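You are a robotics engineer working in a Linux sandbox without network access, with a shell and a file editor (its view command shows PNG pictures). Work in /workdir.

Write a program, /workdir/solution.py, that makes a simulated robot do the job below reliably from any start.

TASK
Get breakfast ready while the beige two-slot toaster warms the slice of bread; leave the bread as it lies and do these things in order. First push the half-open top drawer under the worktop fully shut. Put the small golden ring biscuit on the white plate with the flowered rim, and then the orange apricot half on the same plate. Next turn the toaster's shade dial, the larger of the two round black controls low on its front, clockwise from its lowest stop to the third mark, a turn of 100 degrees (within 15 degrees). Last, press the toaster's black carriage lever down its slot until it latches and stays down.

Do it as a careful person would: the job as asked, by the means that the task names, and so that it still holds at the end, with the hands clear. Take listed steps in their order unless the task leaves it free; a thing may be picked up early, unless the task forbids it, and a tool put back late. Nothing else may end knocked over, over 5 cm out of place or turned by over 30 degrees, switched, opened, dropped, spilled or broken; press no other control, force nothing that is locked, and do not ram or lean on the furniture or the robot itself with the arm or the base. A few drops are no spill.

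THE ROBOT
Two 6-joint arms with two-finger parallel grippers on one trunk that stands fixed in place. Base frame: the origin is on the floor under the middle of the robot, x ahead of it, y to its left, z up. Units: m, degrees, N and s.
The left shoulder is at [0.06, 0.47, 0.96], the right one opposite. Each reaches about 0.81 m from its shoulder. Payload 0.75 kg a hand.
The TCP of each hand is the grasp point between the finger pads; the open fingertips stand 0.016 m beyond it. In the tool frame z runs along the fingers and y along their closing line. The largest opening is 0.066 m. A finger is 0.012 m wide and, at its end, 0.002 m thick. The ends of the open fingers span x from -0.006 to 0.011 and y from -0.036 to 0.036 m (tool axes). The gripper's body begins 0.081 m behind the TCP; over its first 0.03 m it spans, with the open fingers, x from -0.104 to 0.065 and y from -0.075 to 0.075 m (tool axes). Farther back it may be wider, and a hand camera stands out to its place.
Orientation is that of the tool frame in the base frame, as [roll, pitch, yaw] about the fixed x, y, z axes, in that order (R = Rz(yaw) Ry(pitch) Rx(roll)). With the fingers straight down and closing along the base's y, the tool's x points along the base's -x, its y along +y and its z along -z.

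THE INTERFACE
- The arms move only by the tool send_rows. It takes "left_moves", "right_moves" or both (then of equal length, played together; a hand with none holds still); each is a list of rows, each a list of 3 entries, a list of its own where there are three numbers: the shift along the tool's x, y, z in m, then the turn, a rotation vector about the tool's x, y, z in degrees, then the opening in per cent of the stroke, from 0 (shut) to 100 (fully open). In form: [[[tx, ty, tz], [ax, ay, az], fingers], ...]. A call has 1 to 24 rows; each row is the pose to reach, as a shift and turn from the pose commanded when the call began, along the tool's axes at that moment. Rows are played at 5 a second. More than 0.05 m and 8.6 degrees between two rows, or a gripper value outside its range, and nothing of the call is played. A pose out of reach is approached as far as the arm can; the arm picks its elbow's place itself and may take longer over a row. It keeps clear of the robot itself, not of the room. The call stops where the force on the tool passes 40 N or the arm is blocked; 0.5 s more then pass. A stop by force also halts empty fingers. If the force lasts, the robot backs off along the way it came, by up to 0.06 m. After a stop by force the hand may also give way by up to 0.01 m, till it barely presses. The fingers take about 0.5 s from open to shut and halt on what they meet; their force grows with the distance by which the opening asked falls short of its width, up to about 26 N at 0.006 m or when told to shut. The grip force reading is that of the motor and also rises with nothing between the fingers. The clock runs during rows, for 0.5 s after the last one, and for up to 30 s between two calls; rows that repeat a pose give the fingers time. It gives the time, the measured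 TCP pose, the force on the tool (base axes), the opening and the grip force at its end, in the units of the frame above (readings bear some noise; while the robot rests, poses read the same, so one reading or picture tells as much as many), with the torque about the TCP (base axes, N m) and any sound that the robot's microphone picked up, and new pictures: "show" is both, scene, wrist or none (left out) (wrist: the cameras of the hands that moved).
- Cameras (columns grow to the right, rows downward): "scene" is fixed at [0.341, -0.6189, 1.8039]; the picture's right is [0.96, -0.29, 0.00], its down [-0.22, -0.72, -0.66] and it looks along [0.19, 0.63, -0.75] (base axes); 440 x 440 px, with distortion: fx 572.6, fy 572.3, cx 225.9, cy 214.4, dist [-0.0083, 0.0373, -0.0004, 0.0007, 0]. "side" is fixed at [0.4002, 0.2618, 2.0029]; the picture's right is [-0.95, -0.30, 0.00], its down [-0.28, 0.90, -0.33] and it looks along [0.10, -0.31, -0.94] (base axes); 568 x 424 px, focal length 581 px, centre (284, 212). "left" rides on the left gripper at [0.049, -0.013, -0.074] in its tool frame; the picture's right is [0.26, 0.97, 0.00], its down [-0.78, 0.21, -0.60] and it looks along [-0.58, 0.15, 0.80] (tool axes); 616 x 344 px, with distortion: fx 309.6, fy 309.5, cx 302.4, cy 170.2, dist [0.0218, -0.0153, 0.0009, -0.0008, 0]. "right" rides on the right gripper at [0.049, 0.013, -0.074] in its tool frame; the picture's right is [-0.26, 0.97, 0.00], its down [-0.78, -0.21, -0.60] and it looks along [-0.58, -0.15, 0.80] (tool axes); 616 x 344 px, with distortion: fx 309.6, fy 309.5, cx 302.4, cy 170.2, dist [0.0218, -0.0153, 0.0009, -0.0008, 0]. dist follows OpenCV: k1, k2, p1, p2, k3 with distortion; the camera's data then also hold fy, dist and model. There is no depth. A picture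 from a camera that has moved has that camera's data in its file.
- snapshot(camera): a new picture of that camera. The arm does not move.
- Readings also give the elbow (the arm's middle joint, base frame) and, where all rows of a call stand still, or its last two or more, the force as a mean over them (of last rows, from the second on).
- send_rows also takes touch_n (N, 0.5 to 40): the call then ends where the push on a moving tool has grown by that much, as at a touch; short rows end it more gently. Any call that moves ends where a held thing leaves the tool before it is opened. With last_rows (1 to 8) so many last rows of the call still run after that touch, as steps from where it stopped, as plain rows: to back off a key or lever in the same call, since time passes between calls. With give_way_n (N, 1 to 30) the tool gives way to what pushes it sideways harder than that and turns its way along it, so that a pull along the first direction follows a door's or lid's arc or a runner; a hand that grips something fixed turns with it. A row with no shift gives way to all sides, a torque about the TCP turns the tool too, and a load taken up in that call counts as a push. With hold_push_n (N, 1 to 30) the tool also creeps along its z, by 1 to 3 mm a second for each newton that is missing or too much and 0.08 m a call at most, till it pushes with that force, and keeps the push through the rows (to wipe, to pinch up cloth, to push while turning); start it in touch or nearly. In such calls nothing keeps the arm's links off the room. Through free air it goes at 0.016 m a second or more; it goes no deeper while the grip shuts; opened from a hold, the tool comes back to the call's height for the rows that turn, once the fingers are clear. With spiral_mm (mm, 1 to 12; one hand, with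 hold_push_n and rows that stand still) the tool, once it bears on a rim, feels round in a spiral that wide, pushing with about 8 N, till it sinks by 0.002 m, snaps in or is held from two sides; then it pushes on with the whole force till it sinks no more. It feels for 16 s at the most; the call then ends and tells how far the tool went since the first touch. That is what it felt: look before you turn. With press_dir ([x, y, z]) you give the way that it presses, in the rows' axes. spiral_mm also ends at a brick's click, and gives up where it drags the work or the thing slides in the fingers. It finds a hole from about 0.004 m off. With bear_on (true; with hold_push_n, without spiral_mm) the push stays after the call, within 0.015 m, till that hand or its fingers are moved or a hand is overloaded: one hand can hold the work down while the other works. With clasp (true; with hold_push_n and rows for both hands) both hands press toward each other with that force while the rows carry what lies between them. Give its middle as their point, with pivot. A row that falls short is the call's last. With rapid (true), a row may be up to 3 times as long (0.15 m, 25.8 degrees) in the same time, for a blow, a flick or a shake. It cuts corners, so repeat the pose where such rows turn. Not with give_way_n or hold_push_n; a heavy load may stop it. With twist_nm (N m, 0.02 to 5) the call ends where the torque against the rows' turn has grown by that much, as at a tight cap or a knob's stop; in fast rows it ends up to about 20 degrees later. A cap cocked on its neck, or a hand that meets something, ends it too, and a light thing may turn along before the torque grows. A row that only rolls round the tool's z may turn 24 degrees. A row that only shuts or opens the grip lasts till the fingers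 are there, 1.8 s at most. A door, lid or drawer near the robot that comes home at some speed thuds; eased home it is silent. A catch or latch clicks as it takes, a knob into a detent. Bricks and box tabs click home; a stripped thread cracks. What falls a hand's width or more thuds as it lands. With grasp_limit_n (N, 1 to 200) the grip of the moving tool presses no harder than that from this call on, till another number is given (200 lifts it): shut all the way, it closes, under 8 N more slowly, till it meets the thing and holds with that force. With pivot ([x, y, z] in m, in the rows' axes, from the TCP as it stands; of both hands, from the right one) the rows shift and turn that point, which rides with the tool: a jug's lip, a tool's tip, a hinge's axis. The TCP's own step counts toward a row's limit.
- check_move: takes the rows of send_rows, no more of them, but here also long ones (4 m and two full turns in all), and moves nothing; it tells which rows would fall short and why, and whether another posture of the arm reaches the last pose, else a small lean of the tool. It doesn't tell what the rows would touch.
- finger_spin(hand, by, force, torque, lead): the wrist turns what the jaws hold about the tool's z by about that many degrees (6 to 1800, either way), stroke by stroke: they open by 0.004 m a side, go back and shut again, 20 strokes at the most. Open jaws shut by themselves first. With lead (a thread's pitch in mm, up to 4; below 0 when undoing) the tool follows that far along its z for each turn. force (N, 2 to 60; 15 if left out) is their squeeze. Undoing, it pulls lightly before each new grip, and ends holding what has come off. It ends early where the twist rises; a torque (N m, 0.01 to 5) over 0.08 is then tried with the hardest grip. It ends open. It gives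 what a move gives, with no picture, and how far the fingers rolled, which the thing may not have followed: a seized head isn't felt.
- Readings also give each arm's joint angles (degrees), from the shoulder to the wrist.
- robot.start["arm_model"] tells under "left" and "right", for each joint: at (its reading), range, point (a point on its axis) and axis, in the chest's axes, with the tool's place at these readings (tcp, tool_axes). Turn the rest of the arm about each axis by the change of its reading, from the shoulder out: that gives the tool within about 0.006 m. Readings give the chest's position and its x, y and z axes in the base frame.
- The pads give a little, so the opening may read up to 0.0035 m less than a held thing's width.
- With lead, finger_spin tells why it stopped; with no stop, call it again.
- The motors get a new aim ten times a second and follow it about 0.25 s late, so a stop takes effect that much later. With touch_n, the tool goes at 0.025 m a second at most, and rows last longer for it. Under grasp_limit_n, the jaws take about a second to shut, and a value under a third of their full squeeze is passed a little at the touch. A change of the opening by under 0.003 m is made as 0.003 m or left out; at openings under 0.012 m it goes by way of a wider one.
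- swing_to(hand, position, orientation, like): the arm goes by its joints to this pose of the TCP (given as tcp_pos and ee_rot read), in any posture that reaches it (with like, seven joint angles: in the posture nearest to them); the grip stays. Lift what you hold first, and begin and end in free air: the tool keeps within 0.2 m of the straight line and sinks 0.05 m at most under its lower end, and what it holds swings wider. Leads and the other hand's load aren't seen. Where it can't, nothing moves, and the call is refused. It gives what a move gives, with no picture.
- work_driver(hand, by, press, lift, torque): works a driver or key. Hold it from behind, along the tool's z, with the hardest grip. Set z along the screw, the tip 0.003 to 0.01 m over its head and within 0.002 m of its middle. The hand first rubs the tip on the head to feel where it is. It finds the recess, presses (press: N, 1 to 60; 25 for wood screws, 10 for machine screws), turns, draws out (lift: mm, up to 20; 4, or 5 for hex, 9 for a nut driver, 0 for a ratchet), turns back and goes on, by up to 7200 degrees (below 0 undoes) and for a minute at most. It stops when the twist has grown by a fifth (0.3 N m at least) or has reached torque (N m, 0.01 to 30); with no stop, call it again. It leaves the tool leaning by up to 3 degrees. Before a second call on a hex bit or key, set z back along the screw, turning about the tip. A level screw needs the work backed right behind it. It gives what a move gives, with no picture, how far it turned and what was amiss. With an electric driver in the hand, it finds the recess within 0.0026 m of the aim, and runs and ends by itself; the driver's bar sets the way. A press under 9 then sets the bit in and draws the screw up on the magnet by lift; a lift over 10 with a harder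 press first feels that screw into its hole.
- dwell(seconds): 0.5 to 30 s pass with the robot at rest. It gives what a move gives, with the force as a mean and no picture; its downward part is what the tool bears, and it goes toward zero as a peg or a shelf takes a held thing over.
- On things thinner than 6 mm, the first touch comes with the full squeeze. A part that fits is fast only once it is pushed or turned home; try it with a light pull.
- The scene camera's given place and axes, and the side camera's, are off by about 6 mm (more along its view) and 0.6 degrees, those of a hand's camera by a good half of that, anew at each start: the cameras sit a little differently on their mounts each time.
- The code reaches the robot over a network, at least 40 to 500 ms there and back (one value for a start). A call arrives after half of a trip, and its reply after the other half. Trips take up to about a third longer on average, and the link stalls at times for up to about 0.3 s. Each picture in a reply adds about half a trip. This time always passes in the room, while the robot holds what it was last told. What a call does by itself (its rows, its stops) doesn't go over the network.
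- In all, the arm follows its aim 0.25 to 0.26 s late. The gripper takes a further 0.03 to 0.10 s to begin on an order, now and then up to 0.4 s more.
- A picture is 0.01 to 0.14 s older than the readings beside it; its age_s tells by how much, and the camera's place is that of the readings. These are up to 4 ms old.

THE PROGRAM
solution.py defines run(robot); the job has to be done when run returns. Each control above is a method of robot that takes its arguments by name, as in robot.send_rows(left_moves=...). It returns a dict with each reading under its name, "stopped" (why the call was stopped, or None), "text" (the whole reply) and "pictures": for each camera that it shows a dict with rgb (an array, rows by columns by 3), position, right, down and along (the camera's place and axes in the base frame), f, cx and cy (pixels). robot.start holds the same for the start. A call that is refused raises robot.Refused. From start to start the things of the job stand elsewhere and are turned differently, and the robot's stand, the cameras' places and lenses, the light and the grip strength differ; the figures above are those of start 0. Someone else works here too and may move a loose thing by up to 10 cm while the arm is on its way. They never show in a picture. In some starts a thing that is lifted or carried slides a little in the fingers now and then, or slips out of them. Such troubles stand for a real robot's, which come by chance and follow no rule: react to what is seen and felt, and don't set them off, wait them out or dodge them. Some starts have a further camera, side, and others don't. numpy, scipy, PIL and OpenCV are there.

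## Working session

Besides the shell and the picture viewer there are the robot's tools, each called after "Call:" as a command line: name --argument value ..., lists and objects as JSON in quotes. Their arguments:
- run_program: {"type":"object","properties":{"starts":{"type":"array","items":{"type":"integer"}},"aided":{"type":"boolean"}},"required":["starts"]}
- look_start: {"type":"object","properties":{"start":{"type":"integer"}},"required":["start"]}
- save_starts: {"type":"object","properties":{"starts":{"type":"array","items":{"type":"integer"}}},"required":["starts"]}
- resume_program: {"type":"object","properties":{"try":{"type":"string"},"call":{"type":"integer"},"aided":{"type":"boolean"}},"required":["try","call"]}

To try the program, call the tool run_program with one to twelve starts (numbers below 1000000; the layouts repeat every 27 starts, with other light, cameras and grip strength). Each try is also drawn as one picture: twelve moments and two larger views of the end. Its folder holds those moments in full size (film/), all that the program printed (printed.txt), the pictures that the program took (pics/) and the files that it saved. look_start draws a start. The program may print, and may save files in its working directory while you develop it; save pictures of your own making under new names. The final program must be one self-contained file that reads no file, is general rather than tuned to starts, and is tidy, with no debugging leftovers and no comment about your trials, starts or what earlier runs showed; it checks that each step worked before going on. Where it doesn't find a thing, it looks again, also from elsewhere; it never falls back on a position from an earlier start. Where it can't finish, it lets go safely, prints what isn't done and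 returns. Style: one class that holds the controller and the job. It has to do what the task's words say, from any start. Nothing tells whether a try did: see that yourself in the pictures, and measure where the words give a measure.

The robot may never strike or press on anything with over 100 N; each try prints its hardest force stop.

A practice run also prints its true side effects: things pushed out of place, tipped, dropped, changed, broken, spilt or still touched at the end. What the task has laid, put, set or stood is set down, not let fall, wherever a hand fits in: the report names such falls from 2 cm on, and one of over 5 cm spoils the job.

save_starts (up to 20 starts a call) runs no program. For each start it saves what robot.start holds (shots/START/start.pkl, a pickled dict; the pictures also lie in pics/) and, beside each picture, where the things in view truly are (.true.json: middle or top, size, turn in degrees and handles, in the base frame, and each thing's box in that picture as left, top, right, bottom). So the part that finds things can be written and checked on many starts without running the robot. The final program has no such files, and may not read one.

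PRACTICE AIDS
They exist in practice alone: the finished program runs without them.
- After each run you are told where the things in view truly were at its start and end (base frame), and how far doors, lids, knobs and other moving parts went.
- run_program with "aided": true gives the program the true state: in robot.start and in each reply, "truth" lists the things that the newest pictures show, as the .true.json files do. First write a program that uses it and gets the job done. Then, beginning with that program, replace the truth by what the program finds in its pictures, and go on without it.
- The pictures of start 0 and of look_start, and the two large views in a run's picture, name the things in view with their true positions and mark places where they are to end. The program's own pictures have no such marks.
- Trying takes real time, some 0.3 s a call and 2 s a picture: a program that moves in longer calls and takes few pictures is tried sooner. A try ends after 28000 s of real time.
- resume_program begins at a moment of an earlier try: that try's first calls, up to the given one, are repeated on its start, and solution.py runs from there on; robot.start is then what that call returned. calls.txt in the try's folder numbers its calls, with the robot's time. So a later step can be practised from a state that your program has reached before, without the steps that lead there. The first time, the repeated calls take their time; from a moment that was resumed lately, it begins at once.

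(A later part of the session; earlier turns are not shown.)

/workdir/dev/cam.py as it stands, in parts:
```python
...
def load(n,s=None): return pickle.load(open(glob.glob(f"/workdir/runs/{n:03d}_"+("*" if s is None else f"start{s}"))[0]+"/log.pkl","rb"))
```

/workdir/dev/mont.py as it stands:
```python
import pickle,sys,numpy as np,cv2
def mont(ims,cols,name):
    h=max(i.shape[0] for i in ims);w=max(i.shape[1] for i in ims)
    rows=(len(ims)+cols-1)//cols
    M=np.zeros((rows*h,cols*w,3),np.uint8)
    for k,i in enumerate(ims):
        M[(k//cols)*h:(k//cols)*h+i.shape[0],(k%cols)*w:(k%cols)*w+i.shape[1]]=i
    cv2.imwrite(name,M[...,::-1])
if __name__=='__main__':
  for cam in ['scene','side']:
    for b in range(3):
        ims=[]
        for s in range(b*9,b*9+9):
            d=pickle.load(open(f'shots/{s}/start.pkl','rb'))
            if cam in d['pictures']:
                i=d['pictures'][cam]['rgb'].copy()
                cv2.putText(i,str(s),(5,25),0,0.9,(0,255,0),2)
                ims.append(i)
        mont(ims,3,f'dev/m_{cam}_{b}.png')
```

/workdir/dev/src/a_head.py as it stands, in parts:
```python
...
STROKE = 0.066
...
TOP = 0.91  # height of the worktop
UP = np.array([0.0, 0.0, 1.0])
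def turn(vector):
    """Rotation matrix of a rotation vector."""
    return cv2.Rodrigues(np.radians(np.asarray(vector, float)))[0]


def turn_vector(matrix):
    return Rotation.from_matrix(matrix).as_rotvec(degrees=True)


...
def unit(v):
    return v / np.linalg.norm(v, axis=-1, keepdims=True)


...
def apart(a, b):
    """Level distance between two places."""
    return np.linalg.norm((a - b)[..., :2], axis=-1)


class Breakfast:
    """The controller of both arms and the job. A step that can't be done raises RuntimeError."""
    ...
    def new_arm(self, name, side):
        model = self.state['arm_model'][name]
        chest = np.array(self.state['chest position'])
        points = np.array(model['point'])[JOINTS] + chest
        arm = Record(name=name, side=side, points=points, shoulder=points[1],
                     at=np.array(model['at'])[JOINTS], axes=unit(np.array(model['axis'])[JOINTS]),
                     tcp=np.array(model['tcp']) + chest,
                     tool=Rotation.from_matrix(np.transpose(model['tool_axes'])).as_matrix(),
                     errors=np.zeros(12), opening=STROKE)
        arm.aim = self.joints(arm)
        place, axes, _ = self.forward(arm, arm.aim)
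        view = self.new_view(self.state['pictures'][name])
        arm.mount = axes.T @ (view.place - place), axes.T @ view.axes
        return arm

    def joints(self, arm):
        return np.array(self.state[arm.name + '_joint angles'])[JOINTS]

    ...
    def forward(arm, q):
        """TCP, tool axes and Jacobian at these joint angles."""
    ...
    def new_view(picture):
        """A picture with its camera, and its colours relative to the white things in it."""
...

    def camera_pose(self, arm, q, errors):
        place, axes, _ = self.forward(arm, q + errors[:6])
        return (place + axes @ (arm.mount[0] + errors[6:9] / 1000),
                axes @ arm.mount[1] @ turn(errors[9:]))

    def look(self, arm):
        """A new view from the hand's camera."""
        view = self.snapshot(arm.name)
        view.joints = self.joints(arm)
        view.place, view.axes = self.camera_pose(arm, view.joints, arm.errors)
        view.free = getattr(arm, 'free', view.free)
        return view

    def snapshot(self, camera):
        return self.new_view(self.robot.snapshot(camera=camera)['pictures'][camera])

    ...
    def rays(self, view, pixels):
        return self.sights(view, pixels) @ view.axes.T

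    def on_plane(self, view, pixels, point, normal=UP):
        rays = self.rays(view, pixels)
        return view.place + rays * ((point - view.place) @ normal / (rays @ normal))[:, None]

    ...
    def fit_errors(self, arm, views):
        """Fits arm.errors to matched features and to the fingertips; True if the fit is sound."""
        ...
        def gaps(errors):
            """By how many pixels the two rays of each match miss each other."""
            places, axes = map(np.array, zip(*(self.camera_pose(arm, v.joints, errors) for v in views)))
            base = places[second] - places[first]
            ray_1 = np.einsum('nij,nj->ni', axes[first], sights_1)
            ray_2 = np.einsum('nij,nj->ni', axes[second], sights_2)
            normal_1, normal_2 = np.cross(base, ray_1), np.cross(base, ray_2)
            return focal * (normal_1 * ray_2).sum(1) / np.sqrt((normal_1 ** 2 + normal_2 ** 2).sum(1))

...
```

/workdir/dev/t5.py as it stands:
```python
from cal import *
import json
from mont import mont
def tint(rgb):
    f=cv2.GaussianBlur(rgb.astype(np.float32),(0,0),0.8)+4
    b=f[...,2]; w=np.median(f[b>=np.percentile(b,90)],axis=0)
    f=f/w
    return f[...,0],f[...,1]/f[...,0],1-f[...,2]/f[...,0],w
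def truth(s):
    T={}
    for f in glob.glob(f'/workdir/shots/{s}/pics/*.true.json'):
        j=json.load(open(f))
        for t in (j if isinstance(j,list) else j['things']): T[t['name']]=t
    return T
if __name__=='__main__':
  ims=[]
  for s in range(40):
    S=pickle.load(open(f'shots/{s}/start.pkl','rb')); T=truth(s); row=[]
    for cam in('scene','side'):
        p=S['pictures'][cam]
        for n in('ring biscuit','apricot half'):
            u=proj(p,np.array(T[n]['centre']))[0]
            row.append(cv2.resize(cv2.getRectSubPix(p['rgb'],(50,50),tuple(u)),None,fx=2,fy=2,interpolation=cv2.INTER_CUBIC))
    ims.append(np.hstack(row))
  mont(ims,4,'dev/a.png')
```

View /workdir/dev/a.png

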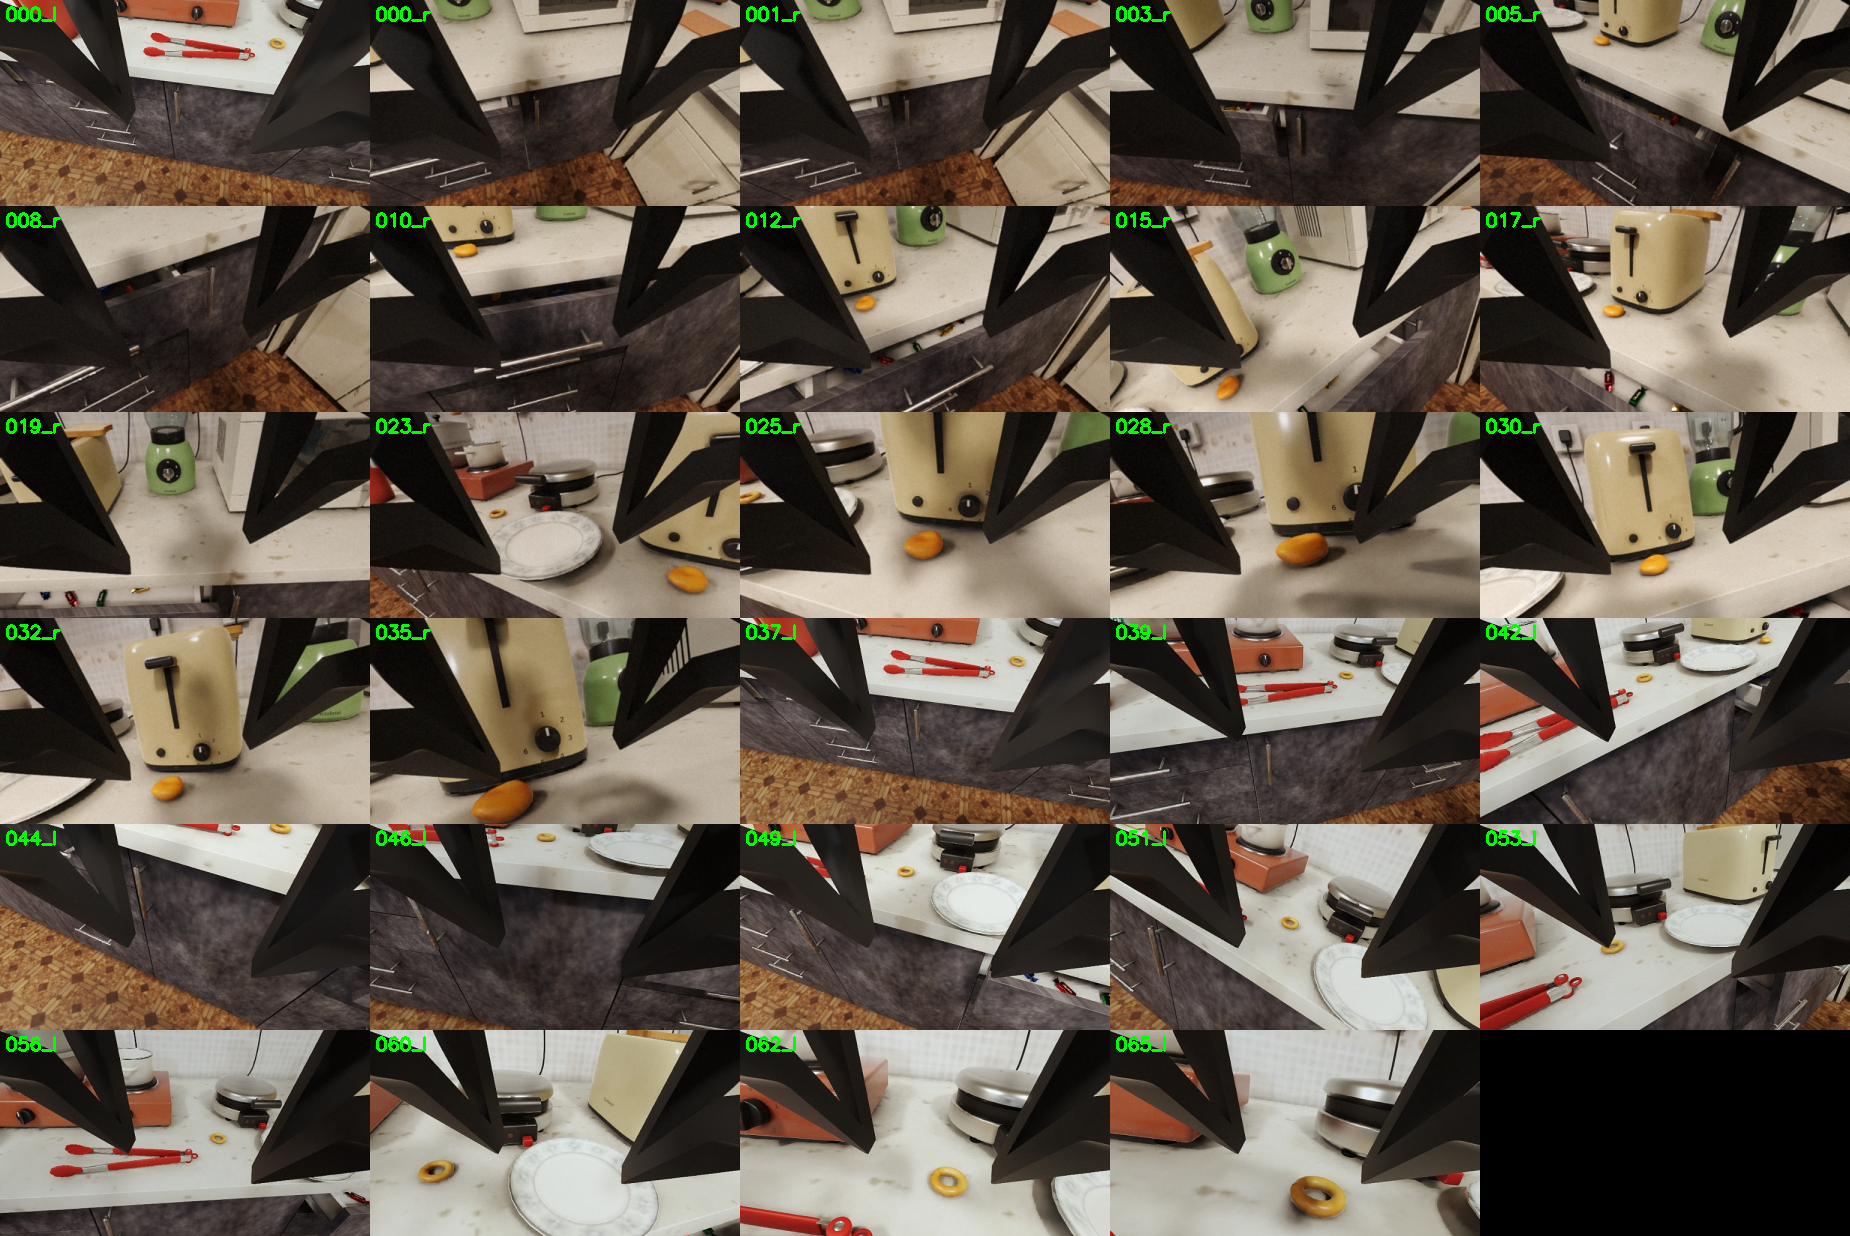

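Call:
run_program --starts '[10,11,17,8,20,14]' --aided true

```text
start 10: the program ran to its end; ended at 76 s after 58 calls; force stops 0; side effects: none; picture: runs/010_start10/film.png
truly, at the start (base frame, m): top right sink run drawer middle [0.732, -0.206, 0.778], slid to 0.09 (shut 0.0, open 0.475); ring biscuit middle [0.646, 0.279, 0.915], turned -51.0 degrees; floral plate middle [0.66, 0.1, 0.92], turned 90.0 degrees; apricot half middle [0.607, -0.154, 0.918], turned 136.0 degrees; toaster browning dial middle [0.692, -0.15, 0.948], turned to 0.0 degrees (shut 0.0, open 250.0); toaster lever middle [0.801, -0.12, 1.036], slid to -0.0 (shut 0.0, open 0.076); tongs middle [0.635, 0.506, 0.925], turned 90.0 degrees
truly, at the end (base frame, m): top right sink run drawer middle [0.732, -0.206, 0.778], slid to 0.09 (shut 0.0, open 0.475); ring biscuit middle [0.646, 0.279, 0.915], turned -51.0 degrees; floral plate middle [0.66, 0.1, 0.92], turned 90.0 degrees; apricot half middle [0.607, -0.154, 0.918], turned 136.0 degrees; toaster browning dial middle [0.692, -0.15, 0.948], turned to 0.0 degrees (shut 0.0, open 250.0); toaster lever middle [0.801, -0.12, 1.036], slid to -0.0 (shut 0.0, open 0.076); tongs middle [0.635, 0.506, 0.925], turned 90.0 degrees
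truly, parts that move: top right sink run drawer slides from 0 (shut) to 475 (open) mm: 90 at the start, 90 to 90 on the way, 90 at the end; toaster browning dial turns from 0 (shut) to 250 (open) degrees: 0 at the start, 0 to 0 on the way, 0 at the end; toaster lever slides from 0 (shut) to 76 (open) mm: -0 at the start, -0 to -0 on the way, -0 at the end; toaster cancel button slides from 0 (shut) to 2 (open) mm: -0 at the start, -0 to -0 on the way, -0 at the end; blender speed dial turns from 0 (shut) to 120 (open) degrees: 0 at the start, 0 to 0 on the way, 0 at the end; waffle iron switch slides from 0 (shut) to 14 (open) mm: -0 at the start, -0 to -0 on the way, -0 at the end; waffle iron lid turns from 0 (shut) to 102 (open) degrees: -0 at the start, -0 to -0 on the way, -0 at the end; right hot plate heat dial turns from 210 (shut) to 0 (open) degrees: 210 at the start, 210 to 210 on the way, 210 at the end

start 11: the program ran to its end; ended at 70 s after 58 calls; force stops 0; side effects: none; picture: runs/010_start11/film.png
truly, at the start (base frame, m): top right sink run drawer middle [0.732, -0.206, 0.778], slid to 0.09 (shut 0.0, open 0.475); ring biscuit middle [0.723, 0.308, 0.915], turned 15.0 degrees; floral plate middle [0.66, 0.1, 0.92], turned 90.0 degrees; apricot half middle [0.622, -0.087, 0.918], turned -62.0 degrees; toaster browning dial middle [0.692, -0.15, 0.948], turned to 0.0 degrees (shut 0.0, open 250.0); toaster lever middle [0.801, -0.12, 1.036], slid to -0.0 (shut 0.0, open 0.076); tongs middle [0.635, 0.506, 0.925], turned 90.0 degrees
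truly, at the end (base frame, m): top right sink run drawer middle [0.732, -0.206, 0.778], slid to 0.09 (shut 0.0, open 0.475); ring biscuit middle [0.723, 0.308, 0.915], turned 15.0 degrees; floral plate middle [0.66, 0.1, 0.92], turned 90.0 degrees; apricot half middle [0.622, -0.087, 0.918], turned -62.0 degrees; toaster browning dial middle [0.692, -0.15, 0.948], turned to 0.0 degrees (shut 0.0, open 250.0); toaster lever middle [0.801, -0.12, 1.036], slid to -0.0 (shut 0.0, open 0.076); tongs middle [0.635, 0.506, 0.925], turned 90.0 degrees
truly, parts that move: top right sink run drawer slides from 0 (shut) to 475 (open) mm: 90 at the start, 90 to 90 on the way, 90 at the end; toaster browning dial turns from 0 (shut) to 250 (open) degrees: 0 at the start, 0 to 0 on the way, 0 at the end; toaster lever slides from 0 (shut) to 76 (open) mm: -0 at the start, -0 to -0 on the way, -0 at the end; toaster cancel button slides from 0 (shut) to 2 (open) mm: -0 at the start, -0 to -0 on the way, -0 at the end; blender speed dial turns from 0 (shut) to 120 (open) degrees: 0 at the start, 0 to 0 on the way, 0 at the end; waffle iron switch slides from 0 (shut) to 14 (open) mm: -0 at the start, -0 to -0 on the way, -0 at the end; waffle iron lid turns from 0 (shut) to 102 (open) degrees: -0 at the start, -0 to -0 on the way, -0 at the end; second right sink run drawer slides from 0 (shut) to 475 (open) mm: 0 at the start, 0 to 0 on the way, 0 at the end

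start 17: the program ran to its end; ended at 56 s after 58 calls; force stops 0; side effects: none; picture: runs/010_start17/film.png
truly, at the start (base frame, m): top right sink run drawer middle [0.732, -0.206, 0.778], slid to 0.09 (shut 0.0, open 0.475); ring biscuit middle [0.716, 0.329, 0.915], turned 45.0 degrees; floral plate middle [0.66, 0.1, 0.92], turned 90.0 degrees; apricot half middle [0.637, -0.138, 0.918], turned 17.0 degrees; toaster browning dial middle [0.692, -0.15, 0.948], turned to 0.0 degrees (shut 0.0, open 250.0); toaster lever middle [0.801, -0.12, 1.036], slid to -0.0 (shut 0.0, open 0.076); tongs middle [0.635, 0.506, 0.925], turned 90.0 degrees
truly, at the end (base frame, m): top right sink run drawer middle [0.732, -0.206, 0.778], slid to 0.09 (shut 0.0, open 0.475); ring biscuit middle [0.716, 0.329, 0.915], turned 45.0 degrees; floral plate middle [0.66, 0.1, 0.92], turned 90.0 degrees; apricot half middle [0.637, -0.138, 0.918], turned 17.0 degrees; toaster browning dial middle [0.692, -0.15, 0.948], turned to 0.0 degrees (shut 0.0, open 250.0); toaster lever middle [0.801, -0.12, 1.036], slid to -0.0 (shut 0.0, open 0.076); tongs middle [0.635, 0.506, 0.925], turned 90.0 degrees
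truly, parts that move: top right sink run drawer slides from 0 (shut) to 475 (open) mm: 90 at the start, 90 to 90 on the way, 90 at the end; toaster browning dial turns from 0 (shut) to 250 (open) degrees: 0 at the start, 0 to 0 on the way, 0 at the end; toaster lever slides from 0 (shut) to 76 (open) mm: -0 at the start, -0 to -0 on the way, -0 at the end; toaster cancel button slides from 0 (shut) to 2 (open) mm: -0 at the start, -0 to -0 on the way, -0 at the end; blender speed dial turns from 0 (shut) to 120 (open) degrees: 0 at the start, 0 to 0 on the way, 0 at the end; waffle iron switch slides from 0 (shut) to 14 (open) mm: -0 at the start, -0 to -0 on the way, -0 at the end; waffle iron lid turns from 0 (shut) to 102 (open) degrees: -0 at the start, -0 to -0 on the way, -0 at the end; second right sink run drawer slides from 0 (shut) to 475 (open) mm: 0 at the start, 0 to 0 on the way, 0 at the end

start 8: the program ran to its end; ended at 71 s after 58 calls; force stops 0; side effects: none; picture: runs/010_start8/film.png
truly, at the start (base frame, m): top right sink run drawer middle [0.732, -0.256, 0.778], slid to 0.09 (shut 0.0, open 0.475); ring biscuit middle [0.671, 0.229, 0.915], turned 20.0 degrees; floral plate middle [0.66, 0.05, 0.92], turned 90.0 degrees; apricot half middle [0.612, -0.096, 0.918], turned -159.0 degrees; toaster browning dial middle [0.692, -0.2, 0.948], turned to 0.0 degrees (shut 0.0, open 250.0); toaster lever middle [0.801, -0.17, 1.036], slid to -0.0 (shut 0.0, open 0.076); tongs middle [0.635, 0.456, 0.925], turned 90.0 degrees
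truly, at the end (base frame, m): top right sink run drawer middle [0.732, -0.256, 0.778], slid to 0.09 (shut 0.0, open 0.475); ring biscuit middle [0.671, 0.229, 0.915], turned 20.0 degrees; floral plate middle [0.66, 0.05, 0.92], turned 90.0 degrees; apricot half middle [0.612, -0.096, 0.918], turned -159.0 degrees; toaster browning dial middle [0.692, -0.2, 0.948], turned to 0.0 degrees (shut 0.0, open 250.0); toaster lever middle [0.801, -0.17, 1.036], slid to -0.0 (shut 0.0, open 0.076); tongs middle [0.635, 0.456, 0.925], turned 90.0 degrees
truly, parts that move: top right sink run drawer slides from 0 (shut) to 475 (open) mm: 90 at the start, 90 to 90 on the way, 90 at the end; toaster browning dial turns from 0 (shut) to 250 (open) degrees: 0 at the start, 0 to 0 on the way, 0 at the end; toaster lever slides from 0 (shut) to 76 (open) mm: -0 at the start, -0 to -0 on the way, -0 at the end; toaster cancel button slides from 0 (shut) to 2 (open) mm: -0 at the start, -0 to -0 on the way, -0 at the end; blender speed dial turns from 0 (shut) to 120 (open) degrees: 0 at the start, 0 to 0 on the way, 0 at the end; waffle iron switch slides from 0 (shut) to 14 (open) mm: -0 at the start, -0 to -0 on the way, -0 at the end; waffle iron lid turns from 0 (shut) to 102 (open) degrees: -0 at the start, -0 to -0 on the way, -0 at the end; second right sink run drawer slides from 0 (shut) to 475 (open) mm: 0 at the start, 0 to 0 on the way, 0 at the end

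start 20: the program ran to its end; ended at 74 s after 58 calls; force stops 0; side effects: none; picture: runs/010_start20/film.png
truly, at the start (base frame, m): top right sink run drawer middle [0.732, -0.206, 0.778], slid to 0.09 (shut 0.0, open 0.475); ring biscuit middle [0.684, 0.327, 0.915], turned -80.0 degrees; floral plate middle [0.655, 0.118, 0.92], turned 0.0 degrees; apricot half middle [0.596, -0.088, 0.918], turned 48.0 degrees; toaster browning dial middle [0.692, -0.15, 0.948], turned to 0.0 degrees (shut 0.0, open 250.0); toaster lever middle [0.801, -0.12, 1.036], slid to -0.0 (shut 0.0, open 0.076); tongs middle [0.635, 0.506, 0.925], turned 90.0 degrees
truly, at the end (base frame, m): top right sink run drawer middle [0.732, -0.206, 0.778], slid to 0.09 (shut 0.0, open 0.475); ring biscuit middle [0.684, 0.327, 0.915], turned -80.0 degrees; floral plate middle [0.655, 0.118, 0.92], turned 0.0 degrees; apricot half middle [0.596, -0.088, 0.918], turned 48.0 degrees; toaster browning dial middle [0.692, -0.15, 0.948], turned to 0.0 degrees (shut 0.0, open 250.0); toaster lever middle [0.801, -0.12, 1.036], slid to -0.0 (shut 0.0, open 0.076); tongs middle [0.635, 0.506, 0.925], turned 90.0 degrees
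truly, parts that move: top right sink run drawer slides from 0 (shut) to 475 (open) mm: 90 at the start, 90 to 90 on the way, 90 at the end; toaster browning dial turns from 0 (shut) to 250 (open) degrees: 0 at the start, 0 to 0 on the way, 0 at the end; toaster lever slides from 0 (shut) to 76 (open) mm: -0 at the start, -0 to -0 on the way, -0 at the end; toaster cancel button slides from 0 (shut) to 2 (open) mm: -0 at the start, -0 to -0 on the way, -0 at the end; blender speed dial turns from 0 (shut) to 120 (open) degrees: 0 at the start, 0 to 0 on the way, 0 at the end; waffle iron switch slides from 0 (shut) to 14 (open) mm: -0 at the start, -0 to -0 on the way, -0 at the end; waffle iron lid turns from 0 (shut) to 102 (open) degrees: -0 at the start, -0 to -0 on the way, -0 at the end; second right sink run drawer slides from 0 (shut) to 475 (open) mm: 0 at the start, 0 to 0 on the way, 0 at the end

start 14: the program ran to its end; ended at 60 s after 58 calls; force stops 0; side effects: none; picture: runs/010_start14/film.png
truly, at the start (base frame, m): top right sink run drawer middle [0.732, -0.206, 0.778], slid to 0.09 (shut 0.0, open 0.475); ring biscuit middle [0.606, 0.32, 0.915], turned 127.0 degrees; floral plate middle [0.66, 0.1, 0.92], turned 90.0 degrees; apricot half middle [0.602, -0.093, 0.918], turned 31.0 degrees; toaster browning dial middle [0.692, -0.15, 0.948], turned to 0.0 degrees (shut 0.0, open 250.0); toaster lever middle [0.801, -0.12, 1.036], slid to -0.0 (shut 0.0, open 0.076); tongs middle [0.635, 0.506, 0.925], turned 90.0 degrees
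truly, at the end (base frame, m): top right sink run drawer middle [0.732, -0.206, 0.778], slid to 0.09 (shut 0.0, open 0.475); ring biscuit middle [0.606, 0.32, 0.915], turned 127.0 degrees; floral plate middle [0.66, 0.1, 0.92], turned 90.0 degrees; apricot half middle [0.602, -0.093, 0.918], turned 31.0 degrees; toaster browning dial middle [0.692, -0.15, 0.948], turned to 0.0 degrees (shut 0.0, open 250.0); toaster lever middle [0.801, -0.12, 1.036], slid to -0.0 (shut 0.0, open 0.076); tongs middle [0.635, 0.506, 0.925], turned 90.0 degrees
truly, parts that move: top right sink run drawer slides from 0 (shut) to 475 (open) mm: 90 at the start, 90 to 90 on the way, 90 at the end; toaster browning dial turns from 0 (shut) to 250 (open) degrees: 0 at the start, 0 to 0 on the way, 0 at the end; toaster lever slides from 0 (shut) to 76 (open) mm: -0 at the start, -0 to -0 on the way, -0 at the end; toaster cancel button slides from 0 (shut) to 2 (open) mm: -0 at the start, -0 to -0 on the way, -0 at the end; blender speed dial turns from 0 (shut) to 120 (open) degrees: 0 at the start, 0 to 0 on the way, 0 at the end; waffle iron switch slides from 0 (shut) to 14 (open) mm: -0 at the start, -0 to -0 on the way, -0 at the end; waffle iron lid turns from 0 (shut) to 102 (open) degrees: -0 at the start, -0 to -0 on the way, -0 at the end; second right sink run drawer slides from 0 (shut) to 475 (open) mm: 0 at the start, 0 to 0 on the way, 0 at the end
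```

```bash
cd /workdir; python3 - <<'EOF'
p='/workdir/dev/src/a_head.py'; s=open(p).read()
old=s[s.index("    def camera_pose(self"):s.index("    def snapshot(self")]
new='''    def camera_pose(self, arm, view, errors):
        """Where the hand's camera truly was for a view, given the arm's errors."""
        place, axes, _ = self.forward(arm, view.joints + errors[:6])
        return (place + axes @ (view.mount[0] + errors[6:9] / 1000),
                axes @ view.mount[1] @ turn(errors[9:]))

    def look(self, arm):
        """A new view from the hand's camera."""
        view = self.snapshot(arm.name)
        view.joints = self.joints(arm)
        place, axes, _ = self.forward(arm, view.joints)
        view.mount = axes.T @ (view.place - place), axes.T @ view.axes
        view.place, view.axes = self.camera_pose(arm, view, arm.errors)
        view.free = view.free & arm.free
        return view

'''
s=s.replace(old,new).replace("self.camera_pose(arm, view.joints, arm.errors)","self.camera_pose(arm, view, arm.errors)").replace("self.camera_pose(arm, v.joints, errors)","self.camera_pose(arm, v, errors)").replace("errors=np.zeros(12), opening=STROKE)","errors=np.zeros(12), opening=STROKE, free=True)")
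open(p,'w').write(s)
EOF
cat > dev/off.py <<'EOF'
import sys,glob,pickle,os,types,time,numpy as np,cv2
sys.path.insert(0,'/workdir/dev')
np.set_printoptions(suppress=True,linewidth=200)
S=types.ModuleType('S'); src=''.join(open(f).read() for f in sorted(glob.glob('/workdir/dev/src/*.py'))); exec(compile(src,'src','exec'),S.__dict__)
class Fake:
    Refused=Exception
    def __init__(s,L): s.L=L; s.start=L[0][2]; s.i=0
    def snapshot(s,camera): return s.L[s.i][2]
def runs(*ns): return [d for n in ns for d in sorted(glob.glob(f'/workdir/runs/{n:03d}_*'))]
def open_run(d,refit=False):
    L=pickle.load(open(d+'/log.pkl','rb')); F=Fake(L); j=S.Breakfast(F); V={'left':[],'right':[],'fixed':[]}
    for i,(name,kw,rep,info) in enumerate(L):
        F.i=i
        if name=='snapshot':
            c=kw['camera']
            v=j.look(getattr(j,c)) if c in V else j.snapshot(c); v.i=i; v.tags=info[0]; v.truth={t['name']:t for t in rep.get('truth',[])}; V[c if c in V else 'fixed'].append(v)
        elif 'left_joint angles' in rep: j.state=rep
    for a in j.arms:
        sv=[v for v in V[a.name] if 'calibrate' in v.tags]
        if not sv: continue
        if refit: a.ok=j.fit_errors(a,sv)
        else:
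            a.errors=L[-1][3][1][a.name][0]
            b=np.max([v.raw.max(axis=2) for v in sv],axis=0); a.free=cv2.dilate((cv2.GaussianBlur(b,(0,0),1)<.55*np.percentile(b,85)).astype(np.uint8),np.ones((7,7)))==0
        a.survey=sv
        for v in V[a.name]: v.place,v.axes=j.camera_pose(a,v,a.errors); v.free=a.free
    T={t['name']:t for t in L[0][2].get('truth',[])}
    return j,V,T,L
EOF
cat > dev/t8.py <<'EOF'
from off import *
from mont import mont
ims=[]
for d in runs(9,10):
    j,V,T,L=open_run(d)
    print(d[-8:],j.right.errors.round(1),j.left.errors.round(1),'creep',max(np.linalg.norm(v.mount[0]-j.right.mount[0])*1e3 for v in V['right']).round(2),max(np.linalg.norm(S.turn_vector(v.mount[1].T@j.right.mount[1])) for v in V['right']).round(2))
    for v in (V['right'][11],V['right'][12],V['left'][9],V['fixed'][0]):
        y=cv2.applyColorMap(np.clip(v.yellow*255,0,255).astype(np.uint8),cv2.COLORMAP_TURBO)[...,::-1]
        if v is V['fixed'][0]: y=cv2.resize(y,(344,344))
        else: y=y[::-1,::-1,:][:,136:480]
        ims.append(cv2.resize(np.ascontiguousarray(y),(230,230)))
ims.append(cv2.applyColorMap(np.tile((np.arange(230)//23*25.5+12).astype(np.uint8),(230,1)),cv2.COLORMAP_TURBO)[...,::-1])
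mont(ims,8,'dev/a.png')
EOF
python3 dev/t8.py
```

```text
_start13 [ 0.  -0.3 -0.1 -4.   0.   2.5  0.3  1.4 -3.1 -0.4 -0.1  0.2] [-0.  -0.2  0.3  0.4 -0.4 -5.3  2.   1.8  4.5 -0.1  0.1  0.1] creep 2.36 0.25
_start10 [ 0.  -0.2  0.  -0.2 -0.8  2.3 -1.2  3.4  4.1  0.1  0.1 -0. ] [-0.  -0.   0.7 -3.4 -1.7 -3.5  0.4  1.2  1.  -0.3  0.1  0.1] creep 2.16 0.37
_start11 [-0.   0.2 -1.1 -1.8 -0.3 -0.2  2.9  1.8 -2.7 -1.1  0.  -0. ] [-0.   1.1 -1.3 -1.7  0.1  0.8 -3.4  2.1  1.9  0.1  0.3  0.2] creep 1.91 0.62
_start14 [-0.  -0.1  0.  -1.1 -1.2 -0.8 -2.6  0.2  2.5 -0.   0.2  0. ] [ 0.  -0.2  0.2  1.8  1.7  1.4 -4.3  1.2 -0.  -0.1  0.1 -0. ] creep 1.85 0.25
_start17 [ 0.  -0.2 -0.4  2.5  0.5  3.3  1.5  3.1 -9.2  0.1 -0.  -0. ] [-0.   1.  -0.1  0.9  0.4 -0.  -2.9  4.4  3.1  0.6  0.  -0. ] creep 0.9 0.21
_start20 [-0.  -0.3 -0.6 -1.5  0.1  0.  -1.3 -0.6  3.5 -0.1 -0.  -0.4] [ 0.   0.2  0.  -3.7  0.5  0.2  1.7  1.2  2.6 -0.4 -0.2 -0.1] creep 1.58 0.38
0_start8 [ 0.  -0.1  0.5  3.4  0.7 -3.1  0.4 -4.2  1.1  0.5  0.2  0. ] [-0.  -0.6  0.6 -1.8  1.   1.1 -1.4  3.3  1.7 -0.4 -0.2 -0.2] creep 1.35 0.34
```

View /workdir/dev/a.png

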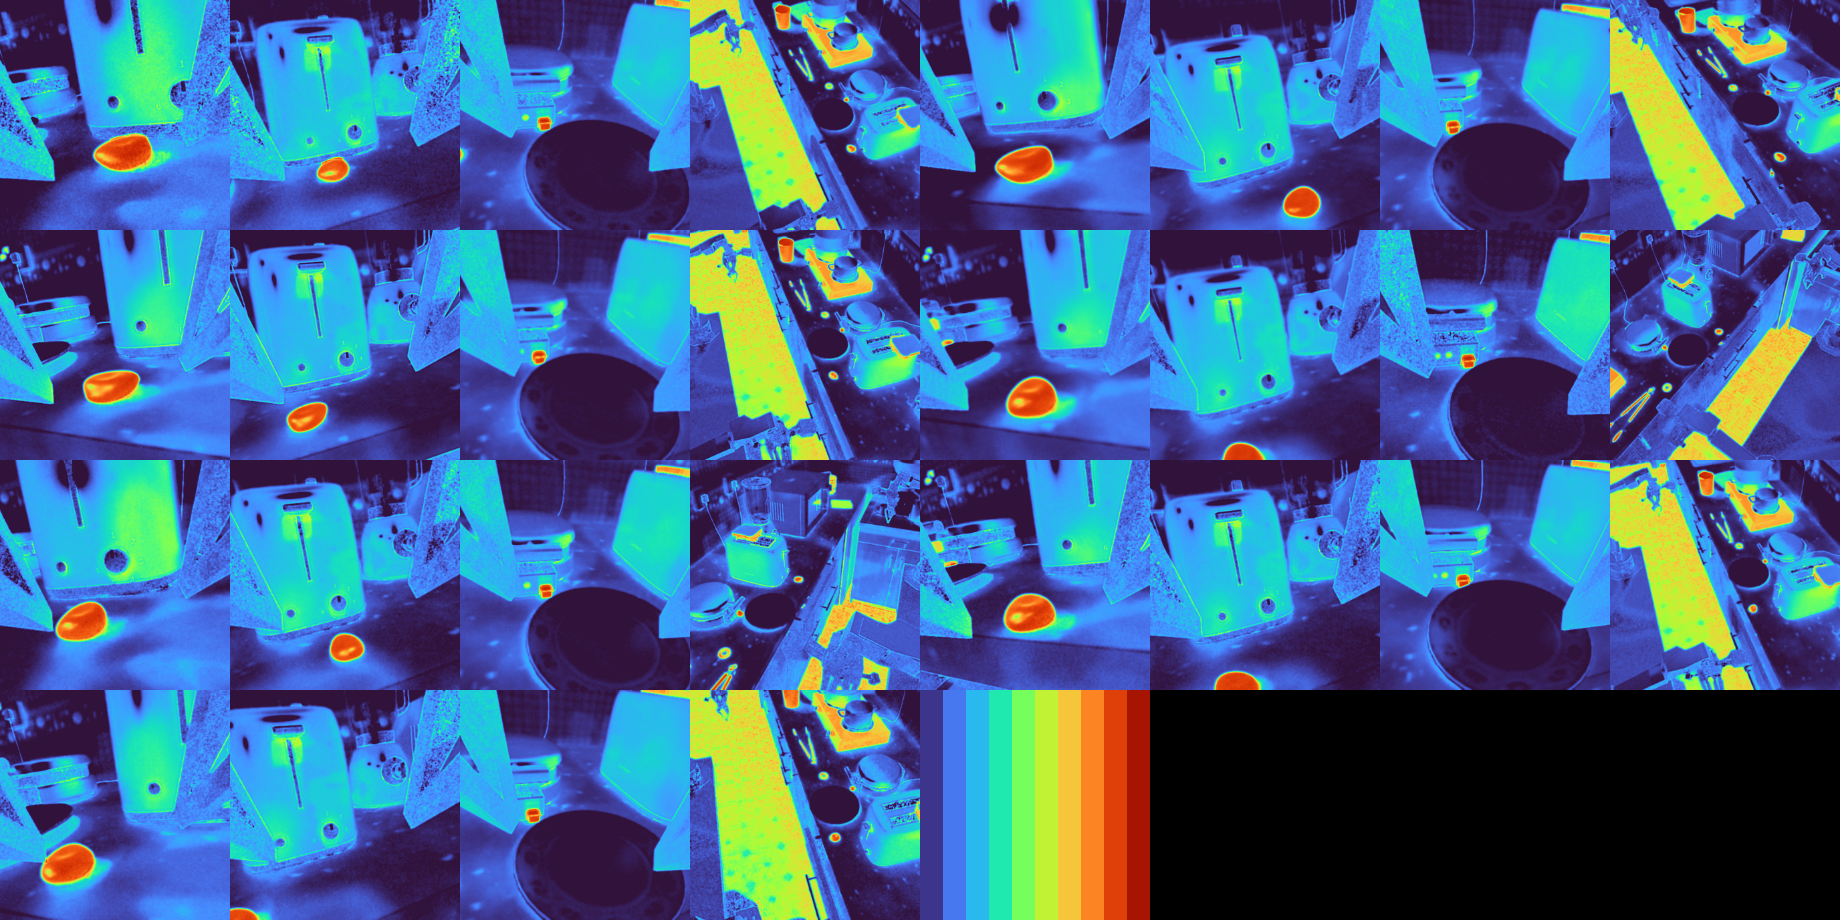

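```bash
cd /workdir; cat > dev/src/b_find.py <<'EOF'

    # ---- Finding things in a view

    def foods(self, view, level=TOP):
        """The bite-sized golden things that lie on something white."""
        mask = (view.yellow > 0.58) & (view.green > 0.42) & (view.green < 0.98) & (view.red > 0.2)
        mask = cv2.morphologyEx((mask & view.free).astype(np.uint8), cv2.MORPH_CLOSE, np.ones((3, 3)))
        white = (view.yellow < 0.4) & (view.red > 0.25)
        middle, found = (level + 0.007) * UP, []
        for outline in cv2.findContours(mask, cv2.RETR_EXTERNAL, cv2.CHAIN_APPROX_NONE)[0]:
            if len(outline) < 16:
                continue
            hull = cv2.convexHull(outline)
            if self.rays(view, hull)[:, 2].max() > -0.1:
                continue
            body = cv2.fillConvexPoly(np.zeros_like(mask), hull, 1)
            place = self.on_plane(view, np.argwhere(body).mean(axis=0)[::-1], middle)[0]
            sight = unit(place - view.place)
            across = unit(np.cross(sight, UP))
            rim = self.on_plane(view, hull, place, sight)
            width, depth = np.ptp(rim @ across), np.ptp(rim @ np.cross(across, sight))
            if not (0.026 < width < 0.056 and 0.3 < depth / width < 1.6):
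                continue
            around = (cv2.dilate(body, np.ones((9, 9))) > cv2.dilate(body, np.ones((5, 5)))) & view.free
            if white[around].sum() < 0.6 * max(around.sum(), 1):
                continue
            inside = cv2.distanceTransform(body, cv2.DIST_L2, 3)
            core, wall = inside > 0.6 * inside.max(), (inside > 0.2 * inside.max())
            hole = np.percentile((view.yellow * view.red)[core], 25) / np.percentile((view.yellow * view.red)[wall & ~core], 60)
            whole = cv2.erode(view.free.astype(np.uint8), np.ones((5, 5)), borderValue=0)[body > 0].all()
            found.append(Record(place=place, ring=hole < 0.6, whole=whole, hole=hole, width=width, depth=depth, white=white[around].mean()))
        return found
EOF
cat > dev/t9.py <<'EOF'
from off import *
from t5 import truth
def rep(j,v,T,tag,st):
    F=j.foods(v); seen=set()
    for f in F:
        n=min(('ring biscuit','apricot half'),key=lambda n:S.apart(f.place,np.array(T[n]['centre']))); e=f.place-T[n]['centre']
        if np.linalg.norm(e)>.05: print('FALSE',tag,f.place.round(2),round(f.width,3),round(f.depth,3),round(f.white,2),f.whole); continue
        seen.add(n); el=np.degrees(np.arcsin(S.unit(v.place-f.place)[2]))
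        st.append((n[0]=='r',f.hole,f.width,f.depth/f.width,f.white,el,f.whole))
    return seen
st=[]
for s in range(40):
    s0=pickle.load(open(f'shots/{s}/start.pkl','rb')); j=S.Breakfast(types.SimpleNamespace(start=s0)); T=truth(s)
    for c in j.fixed_cameras:
        seen=rep(j,j.new_view(s0['pictures'][c]),T,(s,c),st)
        if len(seen)<2: print('miss',s,c,seen)
def summ(st):
    st=np.array(st)
    for r in(1,0):
        a=st[(st[:,0]==r)&(st[:,6]>0)]; print(r,len(a)); print(np.percentile(a[:,1:6],[0,5,50,95,100],axis=0).round(3))
summ(st); st=[]
for d in runs(9,10):
    j,V,T,L=open_run(d)
    for h in('left','right'):
        for v in V[h]: rep(j,v,T,(d[-7:],h,v.i),st)
summ(st)
st=np.array(st); a=st[(st[:,0]==1)&(st[:,1]>.45)&(st[:,6]>0)]; print(a[:,[1,5]].round(2).T)
EOF
python3 dev/t9.py
```

```text
FALSE (1, 'scene') [ 0.96 -0.08  0.92] 0.045 0.05 0.62 False
FALSE (3, 'scene') [ 0.96 -0.03  0.92] 0.039 0.047 0.64 False
miss 3 scene {'apricot half'}
miss 3 side {'apricot half'}
FALSE (4, 'scene') [ 1.01 -0.01  0.92] 0.051 0.049 0.64 False
FALSE (5, 'scene') [ 0.96 -0.03  0.92] 0.038 0.048 0.65 False
FALSE (5, 'side') [ 0.5  -0.15  0.92] 0.038 0.057 0.82 True
miss 6 scene {'apricot half'}
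FALSE (7, 'side') [0.81 0.44 0.92] 0.049 0.035 0.74 False
miss 8 scene {'apricot half'}
miss 9 scene {'apricot half'}
miss 11 scene {'apricot half'}
FALSE (11, 'side') [ 0.47 -0.2   0.92] 0.043 0.065 0.86 True
miss 11 side {'apricot half'}
miss 12 scene {'apricot half'}
miss 13 scene {'apricot half'}
miss 13 side {'apricot half'}
miss 15 scene {'apricot half'}
miss 15 side {'apricot half'}
miss 16 scene {'apricot half'}
FALSE (18, 'scene') [0.84 0.4  0.92] 0.047 0.048 0.73 False
miss 18 scene {'apricot half'}
FALSE (19, 'side') [0.67 0.45 0.92] 0.032 0.043 0.88 True
miss 19 side {'apricot half'}Traceback (most recent call last):
  File "/workdir/dev/t9.py", line 15, in <module>
    seen=rep(j,j.new_view(s0['pictures'][c]),T,(s,c),st)
  File "/workdir/dev/t9.py", line 4, in rep
    F=j.foods(v); seen=set()
  File "src", line 332, in foods
    return _quantile_unchecked(
        a, q, axis, out, overwrite_input, method, keepdims, weights)
    return _ureduce(a,
                    func=_quantile_ureduce_func,
    ...<5 lines>...
                    overwrite_input=overwrite_input,
                    method=method)
    r = func(a, **kwargs)
    result = _quantile(arr,
                       quantiles=q,
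    ...<2 lines>...
                       out=out,
                       weights=wgt)
    slices_having_nans = np.isnan(arr[-1, ...])
                                  ~~~^^^^^^^^^
IndexError: index -1 is out of bounds for axis 0 with size 0
```

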